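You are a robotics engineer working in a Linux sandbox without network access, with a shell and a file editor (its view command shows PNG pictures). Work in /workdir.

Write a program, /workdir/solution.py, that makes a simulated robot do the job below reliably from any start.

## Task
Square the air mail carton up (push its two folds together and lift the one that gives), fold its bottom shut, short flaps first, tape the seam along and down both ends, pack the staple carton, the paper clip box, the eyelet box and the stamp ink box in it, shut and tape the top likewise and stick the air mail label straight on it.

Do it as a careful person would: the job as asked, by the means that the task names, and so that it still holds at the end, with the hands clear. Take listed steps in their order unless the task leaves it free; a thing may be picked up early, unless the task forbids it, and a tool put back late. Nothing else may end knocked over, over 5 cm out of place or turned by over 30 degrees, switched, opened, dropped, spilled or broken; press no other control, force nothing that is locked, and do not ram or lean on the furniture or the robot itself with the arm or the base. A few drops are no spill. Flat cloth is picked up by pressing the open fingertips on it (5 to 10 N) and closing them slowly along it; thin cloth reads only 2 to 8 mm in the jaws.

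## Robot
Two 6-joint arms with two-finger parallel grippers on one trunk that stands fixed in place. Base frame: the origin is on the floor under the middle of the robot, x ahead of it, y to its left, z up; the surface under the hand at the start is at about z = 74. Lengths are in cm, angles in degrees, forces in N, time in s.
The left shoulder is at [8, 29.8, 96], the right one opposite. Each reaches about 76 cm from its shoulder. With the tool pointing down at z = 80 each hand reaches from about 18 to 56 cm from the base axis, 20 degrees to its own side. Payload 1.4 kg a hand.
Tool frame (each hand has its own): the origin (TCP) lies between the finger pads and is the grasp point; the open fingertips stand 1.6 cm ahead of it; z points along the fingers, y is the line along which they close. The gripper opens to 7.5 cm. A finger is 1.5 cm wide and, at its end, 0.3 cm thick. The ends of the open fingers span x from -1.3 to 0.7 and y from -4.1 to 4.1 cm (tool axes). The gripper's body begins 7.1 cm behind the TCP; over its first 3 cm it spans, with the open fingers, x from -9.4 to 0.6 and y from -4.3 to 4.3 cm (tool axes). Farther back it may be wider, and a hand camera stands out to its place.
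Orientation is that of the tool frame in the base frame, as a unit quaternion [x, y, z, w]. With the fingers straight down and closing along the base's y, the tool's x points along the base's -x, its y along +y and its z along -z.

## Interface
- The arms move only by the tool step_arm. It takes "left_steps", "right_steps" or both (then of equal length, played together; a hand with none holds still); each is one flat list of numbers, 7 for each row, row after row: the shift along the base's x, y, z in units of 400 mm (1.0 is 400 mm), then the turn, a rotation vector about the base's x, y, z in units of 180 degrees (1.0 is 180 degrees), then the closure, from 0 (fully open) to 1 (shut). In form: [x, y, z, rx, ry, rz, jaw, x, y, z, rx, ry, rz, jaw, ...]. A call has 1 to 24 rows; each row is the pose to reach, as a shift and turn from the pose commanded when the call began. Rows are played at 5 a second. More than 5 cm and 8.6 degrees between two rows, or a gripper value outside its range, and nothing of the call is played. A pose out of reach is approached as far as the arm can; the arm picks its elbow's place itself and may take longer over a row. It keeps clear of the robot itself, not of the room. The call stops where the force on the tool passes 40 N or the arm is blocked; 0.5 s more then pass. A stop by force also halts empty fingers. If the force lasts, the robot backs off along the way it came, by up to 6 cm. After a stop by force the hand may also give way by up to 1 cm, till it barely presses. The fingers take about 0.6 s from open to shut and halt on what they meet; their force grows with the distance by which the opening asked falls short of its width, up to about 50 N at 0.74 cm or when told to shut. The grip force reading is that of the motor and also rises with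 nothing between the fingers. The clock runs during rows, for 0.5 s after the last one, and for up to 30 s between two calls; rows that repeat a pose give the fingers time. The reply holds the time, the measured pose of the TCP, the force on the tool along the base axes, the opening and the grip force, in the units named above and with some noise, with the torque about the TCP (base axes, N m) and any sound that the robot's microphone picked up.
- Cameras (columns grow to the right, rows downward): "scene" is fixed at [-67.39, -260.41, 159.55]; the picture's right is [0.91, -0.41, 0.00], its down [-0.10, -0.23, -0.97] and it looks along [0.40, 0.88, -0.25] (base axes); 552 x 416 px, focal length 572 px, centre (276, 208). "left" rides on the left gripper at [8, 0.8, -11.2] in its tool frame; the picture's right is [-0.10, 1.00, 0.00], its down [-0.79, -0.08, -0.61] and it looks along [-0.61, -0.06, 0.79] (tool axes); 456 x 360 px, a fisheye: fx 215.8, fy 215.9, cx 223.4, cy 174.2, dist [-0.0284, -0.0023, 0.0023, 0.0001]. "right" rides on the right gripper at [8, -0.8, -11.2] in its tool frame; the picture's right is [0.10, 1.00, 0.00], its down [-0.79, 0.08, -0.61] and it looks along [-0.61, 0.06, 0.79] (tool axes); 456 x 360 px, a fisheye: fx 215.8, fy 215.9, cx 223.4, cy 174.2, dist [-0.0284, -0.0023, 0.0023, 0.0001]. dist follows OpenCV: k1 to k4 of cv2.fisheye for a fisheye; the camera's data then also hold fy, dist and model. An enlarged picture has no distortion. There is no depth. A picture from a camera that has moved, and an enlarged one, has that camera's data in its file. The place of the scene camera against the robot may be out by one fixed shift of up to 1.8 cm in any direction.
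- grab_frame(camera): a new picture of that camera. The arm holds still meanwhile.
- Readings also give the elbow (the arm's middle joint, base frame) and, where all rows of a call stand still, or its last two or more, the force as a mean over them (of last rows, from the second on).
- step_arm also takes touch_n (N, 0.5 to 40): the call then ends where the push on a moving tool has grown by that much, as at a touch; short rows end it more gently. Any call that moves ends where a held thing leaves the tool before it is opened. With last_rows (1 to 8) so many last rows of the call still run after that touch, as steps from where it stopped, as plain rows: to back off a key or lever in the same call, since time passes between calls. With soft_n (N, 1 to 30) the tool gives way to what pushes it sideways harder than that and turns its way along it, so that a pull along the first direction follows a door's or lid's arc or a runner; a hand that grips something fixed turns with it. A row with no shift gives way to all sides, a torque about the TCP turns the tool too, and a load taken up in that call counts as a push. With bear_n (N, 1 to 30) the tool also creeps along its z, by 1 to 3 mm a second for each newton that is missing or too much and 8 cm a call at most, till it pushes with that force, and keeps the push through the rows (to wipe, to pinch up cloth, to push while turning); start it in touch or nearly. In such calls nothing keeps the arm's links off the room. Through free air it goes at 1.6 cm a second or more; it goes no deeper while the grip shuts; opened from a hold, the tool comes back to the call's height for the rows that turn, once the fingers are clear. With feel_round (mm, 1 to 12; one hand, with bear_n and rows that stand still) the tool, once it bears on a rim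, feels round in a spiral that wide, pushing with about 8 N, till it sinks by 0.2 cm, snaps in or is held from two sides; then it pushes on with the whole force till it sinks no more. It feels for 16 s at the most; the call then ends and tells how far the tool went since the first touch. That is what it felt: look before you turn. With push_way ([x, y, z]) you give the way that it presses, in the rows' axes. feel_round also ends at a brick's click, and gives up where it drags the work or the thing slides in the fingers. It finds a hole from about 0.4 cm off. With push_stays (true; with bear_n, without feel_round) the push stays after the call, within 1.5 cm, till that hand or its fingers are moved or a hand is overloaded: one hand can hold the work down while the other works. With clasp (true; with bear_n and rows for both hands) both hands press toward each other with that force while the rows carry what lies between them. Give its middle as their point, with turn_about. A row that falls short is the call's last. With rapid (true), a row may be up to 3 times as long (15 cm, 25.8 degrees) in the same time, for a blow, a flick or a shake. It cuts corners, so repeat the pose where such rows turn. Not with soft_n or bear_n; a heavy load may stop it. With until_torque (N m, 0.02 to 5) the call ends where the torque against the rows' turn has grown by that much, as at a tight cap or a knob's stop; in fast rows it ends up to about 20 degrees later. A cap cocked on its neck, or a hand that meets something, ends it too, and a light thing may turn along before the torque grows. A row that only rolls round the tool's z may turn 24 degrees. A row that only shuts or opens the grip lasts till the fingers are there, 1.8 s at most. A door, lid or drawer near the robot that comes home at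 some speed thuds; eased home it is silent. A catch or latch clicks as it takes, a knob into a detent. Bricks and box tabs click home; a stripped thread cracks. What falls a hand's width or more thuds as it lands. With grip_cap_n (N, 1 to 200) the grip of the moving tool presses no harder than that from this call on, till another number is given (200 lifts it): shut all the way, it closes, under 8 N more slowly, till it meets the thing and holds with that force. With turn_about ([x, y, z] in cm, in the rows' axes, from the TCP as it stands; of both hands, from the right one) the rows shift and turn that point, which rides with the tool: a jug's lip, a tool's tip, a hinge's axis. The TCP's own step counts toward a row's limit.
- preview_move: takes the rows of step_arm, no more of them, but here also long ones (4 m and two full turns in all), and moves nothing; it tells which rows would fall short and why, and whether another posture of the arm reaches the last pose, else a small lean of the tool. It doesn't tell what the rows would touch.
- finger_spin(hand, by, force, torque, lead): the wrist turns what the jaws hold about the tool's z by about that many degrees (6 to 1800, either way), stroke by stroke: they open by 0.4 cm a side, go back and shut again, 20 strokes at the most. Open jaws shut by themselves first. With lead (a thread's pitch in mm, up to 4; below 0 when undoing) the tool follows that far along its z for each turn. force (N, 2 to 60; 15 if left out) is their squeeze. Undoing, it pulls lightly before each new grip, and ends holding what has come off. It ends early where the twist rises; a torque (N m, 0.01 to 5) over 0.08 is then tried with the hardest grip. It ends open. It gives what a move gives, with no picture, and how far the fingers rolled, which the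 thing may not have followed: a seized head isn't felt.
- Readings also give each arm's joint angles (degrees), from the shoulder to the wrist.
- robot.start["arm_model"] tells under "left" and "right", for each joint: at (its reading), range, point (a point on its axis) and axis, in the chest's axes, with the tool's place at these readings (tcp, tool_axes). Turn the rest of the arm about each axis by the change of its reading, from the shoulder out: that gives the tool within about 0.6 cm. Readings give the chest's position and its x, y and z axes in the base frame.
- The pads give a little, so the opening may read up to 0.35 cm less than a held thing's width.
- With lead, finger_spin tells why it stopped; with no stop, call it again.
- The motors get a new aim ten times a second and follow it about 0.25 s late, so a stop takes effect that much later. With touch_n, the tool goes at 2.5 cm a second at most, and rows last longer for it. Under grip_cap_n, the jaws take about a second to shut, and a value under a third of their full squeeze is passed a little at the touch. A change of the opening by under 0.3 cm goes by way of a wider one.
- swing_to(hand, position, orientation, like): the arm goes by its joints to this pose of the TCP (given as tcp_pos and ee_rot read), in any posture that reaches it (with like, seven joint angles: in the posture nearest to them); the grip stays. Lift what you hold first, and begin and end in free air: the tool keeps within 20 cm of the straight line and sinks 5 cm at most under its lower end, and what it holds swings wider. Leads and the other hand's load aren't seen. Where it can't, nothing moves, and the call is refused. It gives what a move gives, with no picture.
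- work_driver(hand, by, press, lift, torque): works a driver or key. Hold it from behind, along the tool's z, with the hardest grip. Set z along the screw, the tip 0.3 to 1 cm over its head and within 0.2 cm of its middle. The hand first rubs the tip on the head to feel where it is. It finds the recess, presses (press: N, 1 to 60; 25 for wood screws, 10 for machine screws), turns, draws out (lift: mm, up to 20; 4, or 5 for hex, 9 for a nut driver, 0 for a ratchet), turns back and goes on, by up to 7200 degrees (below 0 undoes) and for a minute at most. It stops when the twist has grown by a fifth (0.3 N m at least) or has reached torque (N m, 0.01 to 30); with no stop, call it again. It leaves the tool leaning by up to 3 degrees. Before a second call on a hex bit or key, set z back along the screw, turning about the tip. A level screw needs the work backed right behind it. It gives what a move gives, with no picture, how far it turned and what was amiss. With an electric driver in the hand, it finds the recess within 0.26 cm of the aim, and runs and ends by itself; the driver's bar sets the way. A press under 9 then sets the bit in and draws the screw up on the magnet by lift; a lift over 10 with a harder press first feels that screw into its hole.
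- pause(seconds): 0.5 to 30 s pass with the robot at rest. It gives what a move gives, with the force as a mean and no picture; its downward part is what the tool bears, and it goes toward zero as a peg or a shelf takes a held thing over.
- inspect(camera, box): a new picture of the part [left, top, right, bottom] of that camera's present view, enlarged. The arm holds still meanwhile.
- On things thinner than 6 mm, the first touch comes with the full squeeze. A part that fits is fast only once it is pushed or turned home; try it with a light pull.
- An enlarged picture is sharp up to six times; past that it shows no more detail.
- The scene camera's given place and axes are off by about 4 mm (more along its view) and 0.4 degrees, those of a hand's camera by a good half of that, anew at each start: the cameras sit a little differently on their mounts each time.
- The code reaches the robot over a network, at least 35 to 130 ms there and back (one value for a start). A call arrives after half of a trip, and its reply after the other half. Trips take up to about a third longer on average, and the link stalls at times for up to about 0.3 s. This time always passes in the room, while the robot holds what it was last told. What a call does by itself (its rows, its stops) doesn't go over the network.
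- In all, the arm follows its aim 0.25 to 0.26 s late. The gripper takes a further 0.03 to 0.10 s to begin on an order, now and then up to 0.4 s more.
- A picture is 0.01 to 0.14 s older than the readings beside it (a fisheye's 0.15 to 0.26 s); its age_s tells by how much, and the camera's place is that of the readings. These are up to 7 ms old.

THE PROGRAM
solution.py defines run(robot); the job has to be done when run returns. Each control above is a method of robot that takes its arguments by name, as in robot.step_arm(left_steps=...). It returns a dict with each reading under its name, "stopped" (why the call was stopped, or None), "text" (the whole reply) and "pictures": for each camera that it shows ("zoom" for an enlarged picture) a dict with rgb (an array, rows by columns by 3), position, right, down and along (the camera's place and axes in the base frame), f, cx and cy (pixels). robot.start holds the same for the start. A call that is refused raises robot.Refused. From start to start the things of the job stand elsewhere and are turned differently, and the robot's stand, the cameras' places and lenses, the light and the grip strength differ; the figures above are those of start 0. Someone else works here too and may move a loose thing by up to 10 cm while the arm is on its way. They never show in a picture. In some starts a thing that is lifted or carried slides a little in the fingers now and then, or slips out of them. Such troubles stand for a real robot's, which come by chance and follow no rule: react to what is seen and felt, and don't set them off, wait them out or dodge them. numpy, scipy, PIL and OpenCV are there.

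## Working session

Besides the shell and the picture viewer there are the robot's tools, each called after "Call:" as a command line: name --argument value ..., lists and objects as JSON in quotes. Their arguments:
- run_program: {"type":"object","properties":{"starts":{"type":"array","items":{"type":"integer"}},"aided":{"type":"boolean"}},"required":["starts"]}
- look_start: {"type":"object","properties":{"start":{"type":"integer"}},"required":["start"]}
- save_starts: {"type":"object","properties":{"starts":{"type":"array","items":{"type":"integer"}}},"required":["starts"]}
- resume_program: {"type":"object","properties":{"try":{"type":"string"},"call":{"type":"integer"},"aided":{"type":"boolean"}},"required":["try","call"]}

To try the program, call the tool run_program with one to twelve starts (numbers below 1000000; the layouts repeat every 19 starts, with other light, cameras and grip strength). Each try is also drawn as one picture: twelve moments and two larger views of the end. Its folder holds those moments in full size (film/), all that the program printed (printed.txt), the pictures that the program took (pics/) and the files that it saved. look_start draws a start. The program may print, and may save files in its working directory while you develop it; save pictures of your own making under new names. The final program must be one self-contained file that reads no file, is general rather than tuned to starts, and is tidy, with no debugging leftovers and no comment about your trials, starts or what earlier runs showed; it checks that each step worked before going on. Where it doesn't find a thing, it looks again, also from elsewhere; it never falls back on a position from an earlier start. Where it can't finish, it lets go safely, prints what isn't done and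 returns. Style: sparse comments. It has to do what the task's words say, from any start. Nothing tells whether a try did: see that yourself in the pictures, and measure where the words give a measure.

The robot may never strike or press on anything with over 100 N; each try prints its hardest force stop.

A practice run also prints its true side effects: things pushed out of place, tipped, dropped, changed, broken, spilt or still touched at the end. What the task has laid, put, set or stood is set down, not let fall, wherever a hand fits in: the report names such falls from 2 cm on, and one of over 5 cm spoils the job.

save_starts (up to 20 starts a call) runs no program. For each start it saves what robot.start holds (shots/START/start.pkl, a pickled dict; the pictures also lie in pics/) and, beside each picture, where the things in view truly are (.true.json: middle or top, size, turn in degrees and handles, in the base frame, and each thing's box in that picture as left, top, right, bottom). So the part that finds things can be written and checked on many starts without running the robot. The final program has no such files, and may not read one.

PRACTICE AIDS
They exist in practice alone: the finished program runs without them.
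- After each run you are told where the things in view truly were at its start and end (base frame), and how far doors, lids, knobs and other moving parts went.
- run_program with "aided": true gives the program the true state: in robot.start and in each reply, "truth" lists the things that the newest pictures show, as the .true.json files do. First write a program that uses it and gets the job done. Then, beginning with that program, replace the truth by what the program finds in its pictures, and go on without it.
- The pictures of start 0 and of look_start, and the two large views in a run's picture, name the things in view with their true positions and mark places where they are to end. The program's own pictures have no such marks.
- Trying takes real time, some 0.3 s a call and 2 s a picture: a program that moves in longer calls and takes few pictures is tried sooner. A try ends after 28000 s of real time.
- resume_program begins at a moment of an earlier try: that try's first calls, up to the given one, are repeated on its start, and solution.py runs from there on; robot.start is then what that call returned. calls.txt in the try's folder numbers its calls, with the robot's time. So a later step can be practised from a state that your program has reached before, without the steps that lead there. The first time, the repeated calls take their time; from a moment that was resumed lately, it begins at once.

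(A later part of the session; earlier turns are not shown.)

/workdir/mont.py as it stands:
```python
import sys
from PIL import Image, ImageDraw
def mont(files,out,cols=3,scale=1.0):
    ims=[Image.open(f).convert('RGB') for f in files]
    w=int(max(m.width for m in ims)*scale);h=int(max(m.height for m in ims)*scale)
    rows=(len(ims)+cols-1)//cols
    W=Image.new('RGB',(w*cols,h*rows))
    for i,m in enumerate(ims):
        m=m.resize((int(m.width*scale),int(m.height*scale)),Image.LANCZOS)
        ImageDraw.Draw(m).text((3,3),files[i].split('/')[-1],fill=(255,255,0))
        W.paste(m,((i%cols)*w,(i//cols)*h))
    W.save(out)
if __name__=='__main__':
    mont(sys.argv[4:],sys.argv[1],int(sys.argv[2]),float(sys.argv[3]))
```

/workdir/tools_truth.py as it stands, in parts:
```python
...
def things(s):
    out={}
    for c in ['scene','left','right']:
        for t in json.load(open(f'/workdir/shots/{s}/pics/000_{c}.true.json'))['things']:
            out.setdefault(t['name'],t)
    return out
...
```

```bash
cd /workdir && ls && cat mk.sh && cat lg.sh && cat src/a_core.py
```

```text
__pycache__
dev
lg.sh
mk.sh
mont.py
pics
runs
shots
solution.py
src
start0
tools_truth.py
#!/bin/bash
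# usage: mk.sh exp.py  -> solution.py = src/[a-y]*.py + dev aids + experiment
cd /workdir; cat src/[a-y]*.py src/z_dev.py "$1" > solution.py; python3 -m py_compile solution.py && echo built
#!/bin/bash
# compact log view: lg.sh runs/NNN*
for d in "$@"; do echo "== $d"; sed 's/ e([^)]*) r([^)]*)//g; s/ w0.0//g; s/bw=[0-9.]* //; s/rw=[0-9.]* //; s/ w=[0-9]*//' $d/log.txt | sed -z 's/\n      / /g' | cut -c1-${W:-230}; done
"""Erect, tape, pack, shut and label an air mail carton with two arms."""
import cv2
import numpy as np
from scipy.optimize import least_squares
from scipy.spatial.transform import Rotation

X, Y, Z = np.eye(3)
HANDS = ("left", "right")
SIDE = {"left": 1.0, "right": -1.0}
TABLE = 74.0


class Failed(Exception):
    """A step that did not work and cannot be mended."""


def vec(*a):
    return np.array(a, float)


def unit(v):
    v = np.asarray(v, float)
    return v / np.linalg.norm(v)


def rot(axis, degrees):
    return Rotation.from_rotvec(unit(axis) * np.radians(degrees)).as_matrix()


def rotvec(R):
    return Rotation.from_matrix(R).as_rotvec(degrees=True)


def wrap(angle, period=360.0):
    return (angle + period / 2) % period - period / 2


def heading(v):
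    return np.degrees(np.arctan2(v[1], v[0]))


def flat(degrees):
    return vec(np.cos(np.radians(degrees)), np.sin(np.radians(degrees)), 0)


def frame(z, x):
    """Axes with z as given and x as near as possible to the given one."""
    z = unit(z)
    x = unit(x - z * np.dot(x, z))
    return np.column_stack([x, np.cross(z, x), z])


def down(yaw=0.0, lean=0.0):
    """Fingers down with the camera behind them; a lean lifts the tips toward the yaw."""
    return rot(Z, yaw) @ rot(Y, -lean) @ frame(-Z, -X)


class Pose:
    """A rigid placement: position p and axes R."""

    def __init__(self, p=(0, 0, 0), R=np.eye(3)):
        self.p, self.R = np.array(p, float), np.array(R, float)

    def __matmul__(self, other):
        if isinstance(other, Pose):
            return Pose(self.p + self.R @ other.p, self.R @ other.R)
        return self.p + np.asarray(other, float) @ self.R.T

    def inv(self):
        return Pose(-self.R.T @ self.p, self.R.T)

    def shifted(self, d):
        return Pose(self.p + d, self.R)

    def turned(self, axis, degrees, about=None):
        Q = rot(axis, degrees)
        about = self.p if about is None else np.asarray(about, float)
        return Pose(about + Q @ (self.p - about), Q @ self.R)

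    def toward(self, other, t):
        turn = Rotation.from_rotvec(t * rotvec(other.R @ self.R.T), degrees=True)
        return Pose(self.p + t * (other.p - self.p), turn.as_matrix() @ self.R)

    def gap(self, other):
        return np.linalg.norm(other.p - self.p), np.linalg.norm(rotvec(other.R @ self.R.T))


# ---------------------------------------------------------------- arm model

UPPER, FORE, FORE_BEND = 26.4, np.hypot(24.5, 6.0), np.degrees(np.arctan2(6.0, 24.5))
STIFFNESS = vec(80, 80, 80, 10, 10, 10)
TIP = vec(-0.2, 0, 1.6)
LIMITS = np.array([[-148, 148], [-88, 118], [2, 175], [-88, 88], [2, 178], [-118, 118]], float)


def joints(hand, pose):
    """The six joint angles for a tool pose, and the arm's spare length."""
    x, _, z = pose.R.T
    wrist = pose.p - 16.63 * z - 4.4 * x - vec(6, 30 * SIDE[hand], 96)
    q1 = heading(wrist)
    out, side = flat(q1), flat(q1 + 90)
    pitch = np.degrees(np.arctan2(-z[2], z @ out))
    swing = np.degrees(np.arcsin(np.clip(z @ side, -1, 1)))
    r = wrist @ out - 2 - 7.4 * np.cos(np.radians(pitch))
    h = wrist[2] + 7.4 * np.sin(np.radians(pitch))
    d = np.hypot(r, h)
    bend = np.degrees(np.arccos(np.clip((d * d - UPPER ** 2 - FORE ** 2) / (2 * UPPER * FORE), -1, 1)))
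    q2 = np.degrees(np.arctan2(r, h) - np.arctan2(FORE * np.sin(np.radians(bend)),
                                                  UPPER + FORE * np.cos(np.radians(bend))))
    q3 = bend + FORE_BEND
    q4 = wrap(pitch - (q2 + q3 - 90))
    rest = rot(Z, q1) @ rot(Y, pitch) @ rot(Z, swing) @ frame(X, -Z)
    roll = heading(rest.T @ x)
    return vec(q1, q2, q3, q4, 90 + swing, roll), UPPER + FORE - d


def chain(hand, q):
    """The tool pose at these joint angles, with each joint's place and axis."""
    base, turn = vec(6, 30 * SIDE[hand], 96), rot(Z, q[0])
    shoulder = base + 2 * turn[:, 0]
    elbow = shoulder + UPPER * (turn @ rot(Y, q[1]))[:, 2]
    knuckle = elbow + FORE * (turn @ rot(Y, q[1] + q[2] - FORE_BEND))[:, 2]
    link = turn @ rot(Y, q[1] + q[2] + q[3] - 90)
    wrist = knuckle + 7.4 * link[:, 0]
    R = link @ rot(Z, q[4] - 90) @ frame(X, -Z) @ rot(Z, q[5])
    places = np.array([base, shoulder, elbow, knuckle, wrist, wrist])
    axes = np.array([Z, turn[:, 1], turn[:, 1], turn[:, 1], link[:, 2], R[:, 2]])
    return Pose(wrist + 16.63 * R[:, 2] + 4.4 * R[:, 0], R), places, axes


def loaded(hand, pose, force, at=None):
    """The command under which the soft arm stands at the pose and exerts the force at a point."""
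    q = joints(hand, pose)[0]
    _, places, axes = chain(hand, q)
    arms = ((pose.p if at is None else at) - places) / 100
    torques = np.einsum("ij,ij->i", axes, np.cross(arms, force))
    return chain(hand, q + np.degrees(torques / STIFFNESS))[0]


def tip(point, R):
    """The tool pose that has the fingertips at the point."""
    return Pose(point - R @ TIP, R)


def margin(hand, pose):
    """How many degrees the pose keeps from the nearest joint stop or from full stretch."""
    q, spare = joints(hand, pose)
    room = np.minimum(q - LIMITS[:, 0], LIMITS[:, 1] - q)
    room[4] -= 12
    return min(room.min(), 8 * spare)


class Arms:
    """Moves both arms and keeps track of what they were told."""

    def __init__(self, robot):
        self.robot = robot
        self.last = robot.start
        self.aim = {h: self.pose(h) for h in HANDS}
        self.jaw = {h: 0.0 for h in HANDS}

    def pose(self, hand):
        return Pose(self.last[hand + "_tcp_pos"], Rotation.from_quat(self.last[hand + "_ee_rot"]).as_matrix())

    def force(self, hand):
        return np.array(self.last.get(hand + "_mean force", self.last[hand + "_force"]))

    def width(self, hand):
        return self.last[hand + "_gripper_width"]

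    def wait(self, seconds=0.5):
        self.last = self.robot.pause(seconds=seconds)

    def play(self, rows, **options):
        """Play rows {hand: [(pose, jaw), ...]}; returns why they were stopped, or None."""
        count = len(next(iter(rows.values())))
        calls = -(-count // 24)
        size = -(-count // calls)
        for first in range(0, count, size):
            part = {h: r[first:first + size] for h, r in rows.items()}
            steps = {}
            for h, r in part.items():
                a = self.aim[h]
                steps[h + "_steps"] = [float(v) for pose, jaw in r for v in
                                       (*(pose.p - a.p) / 40, *rotvec(pose.R @ a.R.T) / 180, jaw)]
            self.last = self.robot.step_arm(**steps, **options)
            short = [h for h in part if any(k.startswith(h + " hand out of reach") for k in self.last)]
            why = self.last["stopped"] or ("out of reach" if short else None)
            for h, r in part.items():
                if h in short:
                    self.aim[h], self.jaw[h] = self.pose(h), r[-1][1]
                elif why:
                    self.aim[h], self.jaw[h] = self._got_to(h, r)
                else:
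                    self.aim[h], self.jaw[h] = r[-1]
            if why:
                return why
        return None

    def _got_to(self, hand, rows):
        here = self.pose(hand)
        poses = [self.aim[hand]] + [pose for pose, _ in rows]
        tried = [(a.toward(b, t), jaw) for a, (b, jaw) in zip(poses, rows) for t in np.linspace(0, 1, 21)]
        return min(tried, key=lambda c: np.dot(c[0].gap(here), (1.0, 0.2)))

    def move(self, left=None, right=None, speed=20.0, spin=40.0, jaw=None, hold=0, **options):
        """Move through one pose or a list of poses a hand, at cm/s and degrees/s."""
        paths = {h: p if isinstance(p, list) else [p] for h, p in zip(HANDS, (left, right)) if p is not None}
        jaws = {h: self.jaw[h] if jaw is None else jaw.get(h, self.jaw[h]) if isinstance(jaw, dict) else jaw
                for h in paths}
        legs = max(len(p) for p in paths.values())
        paths = {h: [self.aim[h]] + p + p[-1:] * (legs - len(p)) for h, p in paths.items()}
        times = [max(max(d / speed, a / spin, 1e-6) for d, a in (p[i].gap(p[i + 1]) for p in paths.values()))
                 for i in range(legs)]
        ends = np.concatenate([[0], np.cumsum(times)])
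        marks = [0.0]
        for end in ends[1:]:
            if end - marks[-1] > 0.12 or end == ends[-1]:
                marks += list(np.linspace(marks[-1], end, int(np.ceil((end - marks[-1]) * 5 - 1e-6)) + 1)[1:])
        marks = marks[1:] or [ends[-1]]
        rows = {h: [] for h in paths}
        for t in marks + marks[-1:] * hold:
            i = min(np.searchsorted(ends, t - 1e-9) - 1, legs - 1) if t > 1e-9 else 0
            for h, p in paths.items():
                rows[h].append((p[i].toward(p[i + 1], min((t - ends[i]) / times[i], 1.0)), jaws[h]))
        return self.play(rows, **options)

    def go(self, hand, path, **options):
        return self.move(**{hand: path}, **options)

    def grip(self, hand, jaw, **options):
        self.go(hand, self.aim[hand], jaw=jaw, **options)
        return self.width(hand)
```

```bash
cd /workdir && cat src/z_dev.py && cat dev/e5.py && cat tools_truth.py && ls runs && nproc && free -g
```

```text
# ---------------------------------------------------------------- development aids
import os, pickle, time, json
np.set_printoptions(precision=2, suppress=True, linewidth=200)
LOG = open("log.txt", "a", buffering=1)
T0 = time.time()
START = int(os.getcwd().split("start")[-1].split("_")[0]) if "start" in os.getcwd() else -1


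def log(*a):
    print(*[round(float(x), 2) if isinstance(x, (float, np.floating)) else x for x in a], file=LOG)


def fmt(v, n=1):
    return "(" + " ".join("%.*f" % (n, x) for x in np.ravel(v)) + ")"


class Spy:
    def __init__(self, robot):
        self.r, self.start, self.Refused, self.n, self.truth, self.t = robot, robot.start, robot.Refused, 0, {}, 0
        self.note(robot.start)

    def note(self, r):
        if r.get("truth"):
            self.truth = {t["name"].replace("air mail carton ", ""): t for t in r["truth"]}
        self.t = r.get("time_s", self.t)

    def __getattr__(self, name):
        f = getattr(self.r, name)

        def call(**k):
            self.n += 1
            r = f(**k)
            self.note(r)
            if r.get("stopped") and "as much as was asked" not in r["stopped"]:
                log("   [%d %s] STOP %s" % (self.n, name, str(r["stopped"])[:150]))
            for line in r["text"].split("\n"):
                if not line.startswith(("left_", "right_", "time_s", "chest", "left joints", "right joints", "taken", "stopped", "stops so far")) and "times; it has" not in line:
                    log("   [%d %s] %s" % (self.n, name, line[:250]))
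            return r
        return call


def state(A, tag="", hands=HANDS):
    s = "[%d] t=%.0f w=%.0f %s" % (A.robot.n, A.robot.t, time.time() - T0, tag)
    for h in hands:
        p = A.pose(h)
        with open("rec.pkl", "ab") as f:
            pickle.dump((h, A.aim[h].p, A.aim[h].R, p.p, p.R, A.force(h), A.last[h + "_wrist_torque"]), f)
        s += " | %s p%s e%s r%s F%s w%.1f" % (h[0], fmt(p.p), fmt(p.p - A.aim[h].p), fmt(rotvec(p.R @ A.aim[h].R.T), 0), fmt(A.force(h), 0), A.width(h))
    log(s)


def angles(A):
    T = A.robot.truth
    log("     ", " ".join("%s=%.1f" % ("".join(w[0] for w in n.split()[:2]), t["now"]) for n, t in sorted(T.items()) if abs(t.get("now", 0)) > .9),
        "| inside", T.get("inside", {}).get("top"), T.get("inside", {}).get("yaw"), T.get("air mail carton", {}).get("tilt", ""))


def snap(A, camera="scene", at=None, size=40, name=None):
    if at is None:
        r = A.robot.grab_frame(camera=camera)
        pic = r["pictures"][camera]
    else:
        c = SCENE[0]
        d = np.array(at) - c["position"]
        z = d @ c["along"]
        u, v, s = c["cx"] + c["f"] * (d @ c["right"]) / z, c["cy"] + c["f"] * (d @ c["down"]) / z, c["f"] * size / z / 2
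        box = [int(max(u - s, 0)), int(max(v - .75 * s, 0)), int(min(u + s, 552)), int(min(v + .75 * s, 416))]
        pic = A.robot.inspect(camera="scene", box=box)["pictures"]["zoom"]
    if name:
        cv2.imwrite("s_%03d_%s.png" % (A.robot.n, name), pic["rgb"][:, :, ::-1])
    return pic


SCENE = [None]


def begin(robot):
    spy = Spy(robot)
    A = Arms(spy)
    SCENE[0] = (robot.start.get("pictures") or {}).get("scene") or pickle.load(open("/workdir/shots/%d/start.pkl" % (START % 19), "rb"))["pictures"]["scene"]
    for h in HANDS:
        A.jaw[h] = 0.0 if A.width(h) > 7.3 else 1.0
    return A
def run(robot):
    A = begin(robot)
    k = START // 19
    tl, tr, hr, lift = [(40,40,.5,0), (40,40,.5,0), (40,40,.5,6), (25,10,.3,9)][k]; kind = "x"
    log("VARIANT", tl, tr, hr, kind)
    if kind == "x":
        RL, RR = rot(X, -tl) @ down(0), rot(X, tr) @ down(0)
    else:
        RL, RR = down(-90, tl), down(90, tr)
    A.move(left=tip(vec(36,36,88), RL), right=tip(vec(40,-9.5,88), down()), jaw=1)
    A.go("right", tip(vec(40,-9.5,77), down()))
    A.go("right", A.aim["right"].shifted(-5*Z), touch_n=4, speed=2.5)
    A.go("right", A.aim["right"].shifted(.5*Z))
    A.go("right", A.aim["right"].shifted(7*Y), speed=5); snap(A, at=(40,13,80), size=50)
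    y0 = A.robot.truth["inside"]["top"][1] - 17
    A.move(left=tip(vec(40,29+y0,77), RL), right=tip(vec(40,-8.5+y0,77), RR))
    P = {}
    for h in HANDS:
        A.go(h, A.aim[h].shifted(-5*Z), touch_n=4, speed=2.5); state(A, "table", [h])
        P[h] = Pose(A.pose(h).p, RL if h == "left" else RR)
        A.go(h, A.aim[h].shifted(.3*Z))
    c = vec(40,13,80)
    P["left"].p[0] = P["right"].p[0] = 40
    P["left"] = P["left"].shifted(-1.5*Y)
    P["right"] = P["right"].shifted(hr*Z + 2.0*Y)
    def cmd(h, F):
        return loaded(h, P[h], F, P[h] @ TIP)
    fix = 0
    for i in range(3):
        A.move(left=cmd("left", vec(0,-2,-2)), right=P["right"].shifted(fix*Z - (1-i/2)*Y), speed=2.5, hold=2)
        fix += P["right"].p[2] - A.pose("right").p[2]
    state(A); angles(A)
    A.move(left=cmd("left", vec(0,-7,-5)), right=cmd("right", vec(0,10,0)), speed=4, hold=2)
    u = Y
    if lift:
        P["right"] = P["right"].shifted(lift*Z + (35-np.sqrt(35**2-lift**2))*Y)
        u = unit(vec(0,35,-lift))
        A.move(left=cmd("left", vec(0,-10,-7)), right=cmd("right", 14*u), speed=4, hold=2)
    for F in (20, 28, 32, 35, 38, 41, 44):
        A.move(left=cmd("left", vec(0,-F*.7,-F*.5)), right=cmd("right", F*u), speed=4, hold=2); state(A, "F%d" % F); angles(A)
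        if k == 1 and F == 35:
            for j in range(3): A.wait(3); angles(A)
        if A.robot.truth["left wall"]["now"] > 10: break
    A.wait(1); state(A); angles(A)
    snap(A, at=c, size=50, name="pushed")
    a0 = A.robot.truth["left wall"]["now"]
    if a0 < 8: return
    hinge = vec(40, A.robot.truth["inside"]["top"][1] - 10.5, 74.4)
    def at(a, r):
        return tip(hinge + r*vec(0,-np.cos(np.radians(a)), np.sin(np.radians(a))), rot(X, 40) @ down())
    P["left"] = Pose(A.pose("left").p, RL)
    A.move(left=cmd("left", vec(0,-4,-6)), right=at(a0, 11), speed=6)
    for a in (60, 80, 100, 115, 130):
        if a < a0: continue
        A.go("right", [at(b, 11) for b in np.linspace(a0, a, 5)[1:]], speed=6); a0 = a
        state(A, str(a)); angles(A)
        if A.robot.truth["left wall"]["now"] > 98: break
    A.go("right", A.aim["right"].shifted(-9*Y), speed=5); angles(A)
    A.go("left", A.aim["left"].shifted(3*Y+Z), speed=5); angles(A)
    A.wait(5); angles(A); snap(A, at=c, size=50, name="end")
import json,pickle,sys
def things(s):
    out={}
    for c in ['scene','left','right']:
        for t in json.load(open(f'/workdir/shots/{s}/pics/000_{c}.true.json'))['things']:
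            out.setdefault(t['name'],t)
    return out
if __name__=='__main__':
    for s in range(19):
        T=things(s); st=pickle.load(open(f'/workdir/shots/{s}/start.pkl','rb'))
        print('---',s,st['left_tcp_pos'],st['right_tcp_pos'],st['chest position'],st['pictures']['scene']['position'])
        for n,t in T.items():
            if 'flap' in n or 'wall' in n: continue
            print('  ',n,t.get('centre',t.get('top')),t.get('size'),t.get('yaw'),t.get('handles',''))
002_start4
003_start4
004_start23
004_start4
005_start23
005_start4
005_start42
006_start23
006_start4
006_start42
007_start23
007_start4
007_start42
007_start61
007_start80
007_start99
008_start23
008_start4
008_start42
008_start61
2
               total        used        free      shared  buff/cache   available
Mem:               3           0           3           0           0           3
Swap:              0           0           0
```

```bash
cd /workdir && ls runs/006_start4 runs/008_start42 runs/002_start4 pics dev && python3 -c "
import json
from tools_truth import things
for n,t in things(4).items(): print(n,{k:v for k,v in t.items() if k not in('name','box')})
" && python3 tools_truth.py | grep -E -- '^---|carton \[|gun|label'
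```

```text
dev:
e1.py
e2.py
e3.py
e4.py
e5.py
kin.py

pics:
m.png
m2.png
m3.png
m_hand.png
m_scene.png

runs/002_start4:
calls.txt
film
film.png
pics
printed.txt
solution.py

runs/006_start4:
calls.txt
film
film.png
log.txt
pics
printed.txt
s_003_topz.png
s_005_midz.png
s_007_fromrightz.png
s_010_fromleftz.png
s_012_fromleftlowz.png
solution.py
v_fromleft.pkl
v_fromleftlow.pkl
v_fromright.pkl
v_mid.pkl
v_top.pkl

runs/008_start42:
calls.txt
film
film.png
log.txt
pics
printed.txt
rec.pkl
s_019_pushed.png
s_027_end.png
solution.py
staple carton {'centre': [28.8, 49.4, 75.5], 'size': [7.5, 4.5, 3.0], 'yaw': -51.0, 'tilt': 0, 'foot_top_z': [74.0, 77.0]}
air mail carton inside {'top': [35.5, 17.0, 81.3], 'size': [19.8, 12.8], 'yaw': -90.0}
paper clip box {'centre': [38.0, 52.9, 75.2], 'size': [7.0, 5.0, 2.4], 'yaw': 113.0, 'tilt': 0, 'foot_top_z': [74.0, 76.4]}
eyelet box {'centre': [51.8, 34.5, 75.4], 'size': [5.5, 4.0, 2.8], 'yaw': 41.0, 'tilt': 0, 'foot_top_z': [74.0, 76.8]}
stamp ink box {'centre': [52.1, 46.6, 75.7], 'size': [8.5, 3.4, 3.4], 'yaw': -137.0, 'tilt': 0, 'foot_top_z': [74.0, 77.4]}
air mail label {'centre': [53.5, -35.0, 81.5], 'size': [7.6, 11.4, 0.0], 'yaw': -90.0, 'tilt': 0, 'foot_top_z': [81.4, 81.6]}
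air mail carton back bottom flap {'centre': [31.4, 3.0, 75.1], 'handles': [[28.6, -0.4, 75.1]], 'moves': 'turns', 'axis': [0.0, -1.0, 0.0], 'pivot': [34.9, 3.0, 75.1], 'now': 0.0, 'shut_open': [90.0, 0.0]}
air mail carton right bottom flap {'centre': [31.8, -0.5, 74.4], 'handles': [[29.0, 1.7, 74.3]], 'moves': 'turns', 'axis': [0.0, 1.0, -0.03], 'pivot': [35.3, -0.5, 74.4], 'now': -0.0, 'shut_open': [90.0, 0.0]}
air mail carton back wall {'centre': [40.0, 3.0, 75.1], 'moves': 'turns', 'axis': [-1.0, 0.0, 0.0], 'pivot': [40.0, -7.5, 74.9], 'now': 178.0, 'shut_open': [90.0, 0.0]}
air mail carton front bottom flap {'centre': [31.4, 17.0, 74.2], 'handles': [[28.6, 20.4, 74.2]], 'moves': 'turns', 'axis': [0.0, 1.0, 0.0], 'pivot': [34.9, 17.0, 74.2], 'now': 0.0, 'shut_open': [90.0, 0.0]}
air mail carton right wall {'centre': [40.0, -0.5, 74.4], 'moves': 'turns', 'axis': [-1.0, 0.0, 0.0], 'pivot': [40.0, 6.5, 74.3], 'now': 2.0, 'shut_open': [90.0, 0.0]}
air mail carton left bottom flap {'centre': [31.8, 20.5, 74.8], 'handles': [[29.0, 18.3, 74.9]], 'moves': 'turns', 'axis': [0.0, -1.0, 0.03], 'pivot': [35.3, 20.5, 74.8], 'now': 0.0, 'shut_open': [90.0, 0.0]}
air mail carton left wall {'centre': [40.0, 20.5, 74.8], 'moves': 'turns', 'axis': [-1.0, 0.0, 0.0], 'pivot': [40.0, 13.5, 74.9], 'now': 2.0, 'shut_open': [90.0, 0.0]}
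air mail carton back top flap {'centre': [48.6, 3.0, 75.1], 'handles': [[51.4, 3.0, 75.1]], 'moves': 'turns', 'axis': [0.0, 1.0, 0.0], 'pivot': [45.1, 3.0, 75.1], 'now': 0.0, 'shut_open': [90.0, 0.0]}
air mail carton front top flap {'centre': [48.6, 17.0, 74.2], 'handles': [[51.4, 17.0, 74.2]], 'moves': 'turns', 'axis': [0.0, -1.0, 0.0], 'pivot': [45.1, 17.0, 74.2], 'now': 0.0, 'shut_open': [90.0, 0.0]}
air mail carton left top flap {'centre': [48.2, 20.5, 74.8], 'handles': [[51.0, 20.5, 74.8]], 'moves': 'turns', 'axis': [0.0, 1.0, -0.03], 'pivot': [44.7, 20.5, 74.8], 'now': 0.0, 'shut_open': [90.0, 0.0]}
--- 0 [33.01, 26.94, 102.57] [28.78, -42.26, 95.37] [-0.0, -0.01, 96.0] [ -67.39 -260.41  159.55]
   air mail carton [40.4, 1.4, 74.2] [21.0, 10.1, 0.4] -58.0 
   staple carton [49.0, 23.6, 75.5] [7.5, 4.5, 3.0] -156.0 
   air mail label [56.2, -54.6, 81.5] [7.6, 11.4, 0.0] -69.0 
   blue tape gun [50.5, -36.3, 76.9] [30.7, 12.5, 5.8] 1.0 [[41.1, -38.1, 76.9]]
   label feeder [58.6, -53.7, 77.7] [12.0, 11.8, 7.5] -69.0 
--- 1 [23.47, 36.82, 99.89] [27.07, 2.21, 95.75] [0.0, 0.01, 96.01] [  8.48  -6.52 180.56]
   air mail carton [25.1, 15.2, 74.2] [21.0, 10.1, 0.4] -92.0 
   staple carton [22.6, 43.0, 75.5] [7.5, 4.5, 3.0] -120.0 
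   air mail label [43.5, -40.0, 81.5] [7.6, 11.4, 0.0] -90.0 
   blue tape gun [29.9, -26.6, 76.9] [30.7, 12.5, 5.8] 10.0 [[21.0, -29.9, 76.9]]
--- 2 [21.72, 50.52, 100.94] [26.76, -4.88, 95.62] [0.01, -0.01, 95.99] [  1.06 -85.14 105.51]
   air mail carton [46.5, 9.7, 74.2] [21.0, 10.1, 0.4] -44.0 
   staple carton [38.7, 27.3, 75.5] [7.5, 4.5, 3.0] 158.0 
   air mail label [49.5, -43.1, 81.5] [7.6, 11.4, 0.0] -82.0 
   blue tape gun [53.4, -24.6, 76.9] [30.7, 12.5, 5.8] 11.0 [[44.6, -28.1, 76.9]]
--- 3 [27.46, 57.62, 95.68] [26.97, -4.78, 95.64] [0.01, 0.02, 96.01] [ -5.48 -86.12 112.77]
   staple carton [55.9, 44.6, 75.5] [7.5, 4.5, 3.0] -71.0 
   air mail label [58.5, -50.0, 81.5] [7.6, 11.4, 0.0] -90.0 
--- 4 [15.81, 53.83, 100.48] [26.92, 4.98, 95.76] [0.01, -0.0, 95.99] [ 16.04 -80.88 110.84]
   staple carton [28.8, 49.4, 75.5] [7.5, 4.5, 3.0] -51.0 
   air mail label [53.5, -35.0, 81.5] [7.6, 11.4, 0.0] -90.0 
--- 5 [23.08, 60.39, 95.61] [27.2, 0.2, 95.65] [-0.02, 0.0, 95.99] [ 14.39 -75.85 111.54]
   air mail carton [35.2, 8.9, 74.2] [21.0, 10.1, 0.4] -31.0 
   staple carton [46.1, 36.9, 75.5] [7.5, 4.5, 3.0] 96.0 
   air mail label [57.9, -26.3, 81.5] [7.6, 11.4, 0.0] -107.0 
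   blue tape gun [35.0, -21.8, 76.9] [30.7, 12.5, 5.8] 26.0 [[27.4, -27.6, 76.9]]
--- 6 [33.24, 29.58, 99.49] [27.27, 0.21, 95.64] [-0.02, -0.01, 95.98] [  13.24 -123.44  122.05]
   air mail carton [32.2, 3.7, 74.2] [21.0, 10.1, 0.4] -94.0 
   staple carton [33.9, 25.0, 75.5] [7.5, 4.5, 3.0] 38.0 
   air mail label [57.0, -41.1, 81.5] [7.6, 11.4, 0.0] -102.0 
--- 7 [31.45, 23.79, 98.89] [26.71, -5.56, 95.58] [-0.01, 0.0, 96.0] [  -9.28 -118.5   133.29]
   air mail carton [30.6, 7.4, 74.2] [21.0, 10.1, 0.4] -72.0 
   staple carton [29.7, 23.6, 75.5] [7.5, 4.5, 3.0] -3.0 
   air mail label [58.0, -39.7, 81.5] [7.6, 11.4, 0.0] -103.0 
--- 8 [30.95, 30.24, 95.53] [27.2, -1.18, 95.67] [0.01, 0.01, 96.01] [ -4.94 -78.41 107.46]
   staple carton [42.9, 44.7, 75.5] [7.5, 4.5, 3.0] -176.0 
   air mail label [65.6, -40.5, 81.5] [7.6, 11.4, 0.0] -56.0 
   blue tape gun [42.1, -29.4, 76.9] [30.7, 12.5, 5.8] -1.0 [[32.7, -31.0, 76.9]]
--- 9 [29.55, 55.77, 95.7] [31.27, -11.43, 95.59] [-0.0, 0.01, 96.0] [ 19.8  -91.28 115.12]
   air mail carton [47.9, 2.1, 74.2] [21.0, 10.1, 0.4] -77.0 
   staple carton [45.9, 19.0, 75.5] [7.5, 4.5, 3.0] 29.0 
   air mail label [76.5, -45.4, 81.5] [7.6, 11.4, 0.0] -125.0 
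--- 10 [20.33, 51.99, 101.34] [27.21, -3.33, 95.61] [-0.01, 0.0, 96.0] [  0.74 -76.31 105.86]
   staple carton [39.1, 47.4, 75.5] [7.5, 4.5, 3.0] 79.0 
   air mail label [63.5, -40.0, 81.5] [7.6, 11.4, 0.0] -90.0 
   blue tape gun [49.9, -26.6, 76.9] [30.7, 12.5, 5.8] 10.0 [[41.0, -29.9, 76.9]]
--- 11 [32.39, 22.76, 99.29] [25.79, -9.25, 100.37] [0.01, -0.01, 96.0] [ -5.51  19.57 215.39]
   air mail carton [30.0, 2.0, 74.2] [21.0, 10.1, 0.4] -90.0 
   staple carton [47.4, 2.3, 75.5] [7.5, 4.5, 3.0] -126.0 
   air mail label [43.5, -50.0, 81.5] [7.6, 11.4, 0.0] -90.0 
   blue tape gun [29.9, -36.6, 76.9] [30.7, 12.5, 5.8] 10.0 [[21.0, -39.9, 76.9]]
--- 12 [32.26, 26.42, 95.55] [27.35, -1.1, 95.59] [-0.01, 0.01, 95.99] [ -2.19 -78.05 113.71]
   staple carton [25.3, 45.2, 75.5] [7.5, 4.5, 3.0] 171.0 
   air mail label [53.5, -40.0, 81.5] [7.6, 11.4, 0.0] -90.0 
   blue tape gun [39.9, -26.6, 76.9] [30.7, 12.5, 5.8] 10.0 [[31.0, -29.9, 76.9]]
--- 13 [29.65, 25.95, 103.0] [27.21, -0.9, 95.65] [-0.0, 0.0, 95.99] [ -0.32 -86.72 108.19]
   staple carton [24.4, 31.7, 75.5] [7.5, 4.5, 3.0] 136.0 
   air mail label [56.9, -44.9, 81.5] [7.6, 11.4, 0.0] -74.0 
--- 14 [19.58, 51.97, 102.17] [27.29, -2.5, 95.6] [-0.0, -0.02, 96.0] [  10.92 -116.48  116.92]
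   air mail carton [40.5, 12.9, 74.2] [21.0, 10.1, 0.4] 9.0 
   staple carton [40.3, 33.8, 75.5] [7.5, 4.5, 3.0] 138.0 
   air mail label [69.7, -32.7, 81.5] [7.6, 11.4, 0.0] -111.0 
   blue tape gun [47.0, -25.4, 76.9] [30.7, 12.5, 5.8] 3.0 [[37.8, -27.6, 76.9]]
--- 15 [31.51, 23.97, 100.02] [29.39, -40.9, 95.39] [-0.01, -0.0, 96.0] [  -8.12 -129.78  117.84]
   air mail carton [36.2, 4.0, 74.2] [21.0, 10.1, 0.4] -61.0 
   staple carton [55.2, 34.6, 75.5] [7.5, 4.5, 3.0] 37.0 
   air mail label [41.8, -48.8, 81.5] [7.6, 11.4, 0.0] -113.0 
   label feeder [44.2, -49.9, 77.7] [12.0, 11.8, 7.5] -113.0 
   blue tape gun [46.0, -29.2, 76.9] [30.7, 12.5, 5.8] 1.0 [[36.7, -31.1, 76.9]]
--- 16 [22.92, 49.63, 99.37] [26.39, -7.64, 99.46] [-0.01, 0.02, 96.0] [  5.35 -71.92 128.05]
   air mail carton [38.9, 4.5, 74.2] [21.0, 10.1, 0.4] -80.0 
   staple carton [62.9, 28.4, 75.5] [7.5, 4.5, 3.0] 180.0 
   air mail label [68.0, -34.3, 81.5] [7.6, 11.4, 0.0] -63.0 
   blue tape gun [43.6, -27.6, 76.9] [30.7, 12.5, 5.8] 5.0 [[34.4, -30.2, 76.9]]
--- 17 [26.07, 46.93, 98.75] [30.83, -12.61, 95.57] [-0.02, 0.0, 95.99] [-10.07 -77.58 124.72]
   staple carton [30.2, 15.8, 75.5] [7.5, 4.5, 3.0] 84.0 
   air mail label [52.9, -48.7, 81.5] [7.6, 11.4, 0.0] -59.0 
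   blue tape gun [38.9, -30.4, 76.9] [30.7, 12.5, 5.8] 4.0 [[29.7, -32.7, 76.9]]
--- 18 [33.49, 21.17, 95.53] [32.29, -8.22, 95.63] [0.01, 0.0, 96.02] [ -10.85 -125.76  138.  ]
   air mail carton [35.6, 4.3, 74.2] [21.0, 10.1, 0.4] -68.0 
   staple carton [43.1, 22.0, 75.5] [7.5, 4.5, 3.0] 89.0 
   air mail label [49.0, -52.1, 81.5] [7.6, 11.4, 0.0] -125.0 
```

View /workdir/start0/pics/000_scene.png

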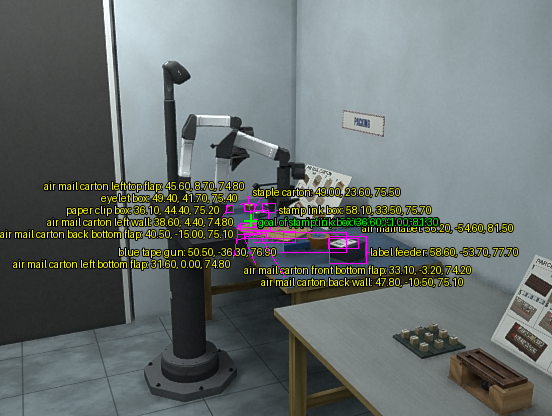

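```bash
cd /workdir && python3 mont.py pics/m.png 3 1 runs/006_start4/s_003_topz.png runs/006_start4/s_005_midz.png runs/006_start4/s_007_fromrightz.png runs/006_start4/s_010_fromleftz.png runs/006_start4/s_012_fromleftlowz.png runs/008_start42/s_027_end.png; ls runs/002_start4/pics; ./lg.sh runs/008_start42
```

```text
000_left.json
000_left.png
000_right.json
000_right.png
000_scene.json
000_scene.png
001_zoom.json
001_zoom.png
002_zoom.json
002_zoom.png
003_zoom.json
003_zoom.png
004_zoom.json
004_zoom.png
005_zoom.json
005_zoom.png
006_zoom.json
006_zoom.png
007_zoom.json
007_zoom.png
008_zoom.json
008_zoom.png
009_zoom.json
009_zoom.png
010_zoom.json
010_zoom.png
== runs/008_start42
VARIANT 40 40 0.5 x
[8] t=13 table | l p(40.0 34.8 75.3) F(-1 -1 1)
[10] t=16 table | r p(39.9 -4.7 75.6) F(-0 -0 1)
[14] t=21  | l p(40.1 34.3 75.2) F(1 4 4) | r p(39.9 -2.9 76.2) F(-1 -1 1) lw=2.0 | inside [36.0, 22.4, 81.4] -92.0 
[17] t=28 F20 | l p(40.1 33.9 75.1) F(-1 15 11) | r p(39.8 0.7 84.8) F(-0 -14 7) lw=40.5 | inside [36.0, 22.6, 81.3] -92.0 
[18] t=30  | l p(40.1 33.9 75.1) F(-1 15 11) | r p(39.8 0.9 85.1) F(-0 -12 7) lw=42.6 | inside [36.0, 22.6, 81.4] -92.0 
[21] t=32 60 | l p(40.2 34.3 75.1) F(-1 4 9) | r p(40.0 2.4 86.3) F(-5 -13 11) lw=48.8 | inside [36.0, 22.6, 81.4] -92.0 0
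[22] t=34 80 | l p(40.1 34.3 75.1) F(-2 3 7) | r p(40.2 9.1 89.7) F(-2 -4 6) lw=82.5 | inside [36.0, 22.4, 81.4] -92.0 0
[23] t=35 100 | l p(40.1 34.3 75.1) F(-1 4 6) | r p(40.4 13.7 89.8) F(-2 -2 4) lw=102.2 | inside [36.0, 22.4, 81.5] -92.0 1 lw=57.3 | inside [35.9, 22.5, 81.3] -92.0 0 lw=57.2 | inside [36.0, 22.5, 81.3] -92.0 0 lw=57.1 | inside [
```

View /workdir/pics/m.png

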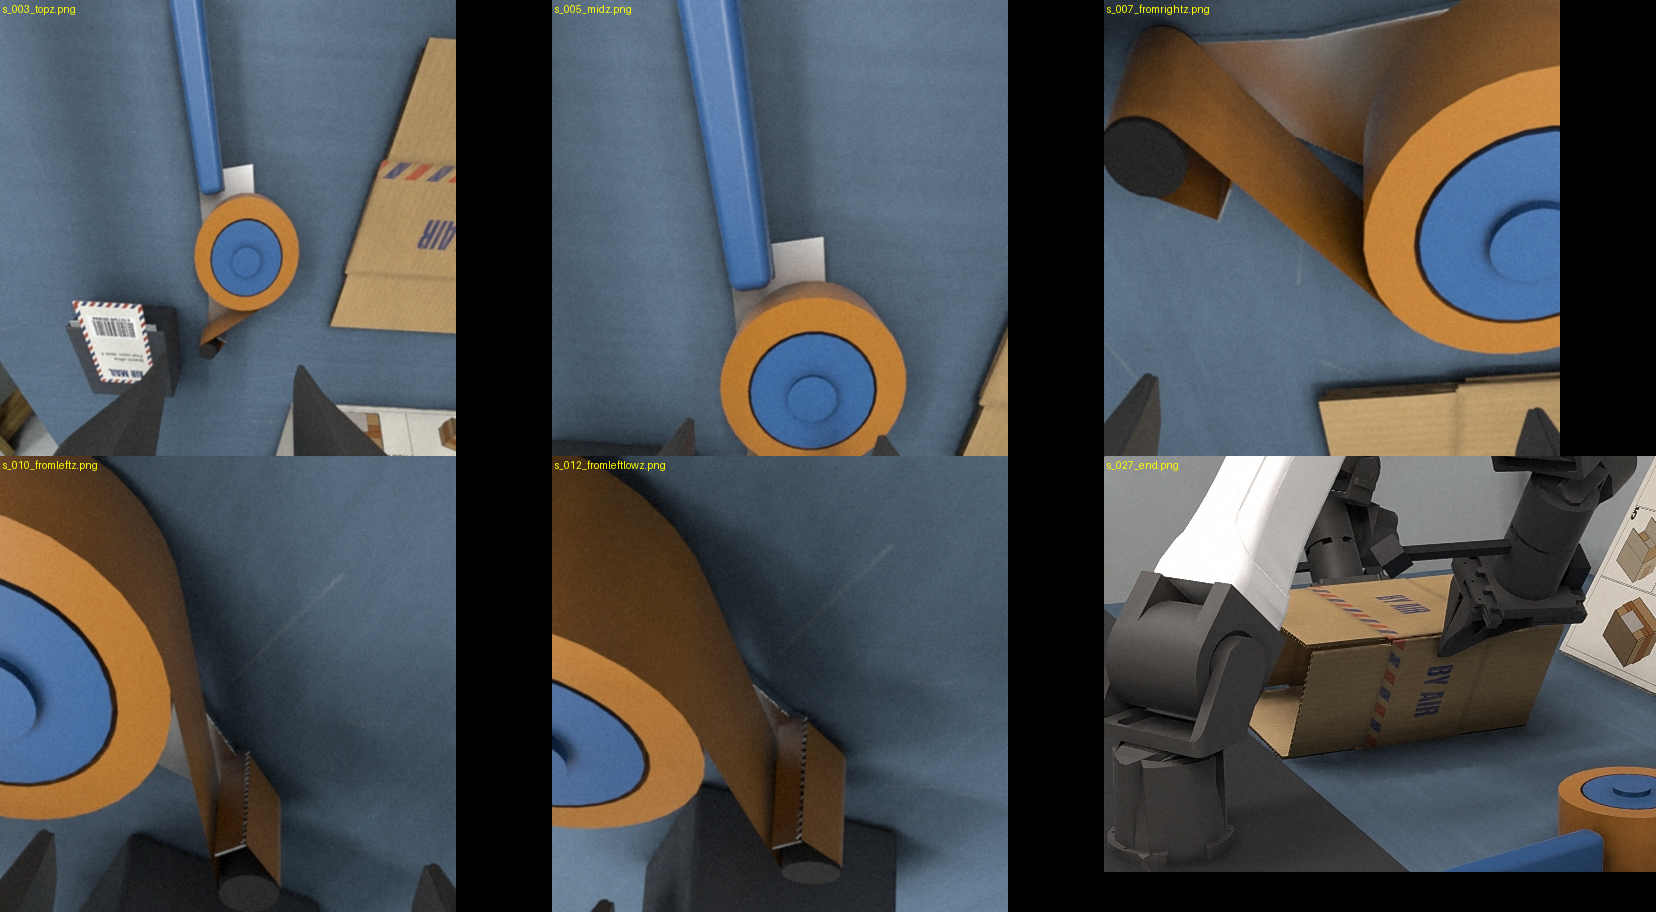

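```bash
cd /workdir && python3 mont.py pics/m.png 4 0.85 runs/002_start4/pics/0*_zoom.png; cat runs/002_start4/solution.py | head -40
```

```text
import json
def run(robot):
    print(robot.start.get('truth'))
    for box in ([330,85,530,275],[370,95,450,155],[430,105,520,175],[345,140,445,205],[335,185,470,260],[180,270,430,390],[390,285,552,416],[140,215,340,315],[130,20,260,175],[60,40,160,130]):
        r=robot.inspect(camera='scene',box=box)
        print(r['text'], r['pictures'].keys(), r['pictures']['zoom']['rgb'].shape)
    print([a for a in dir(robot)])
```

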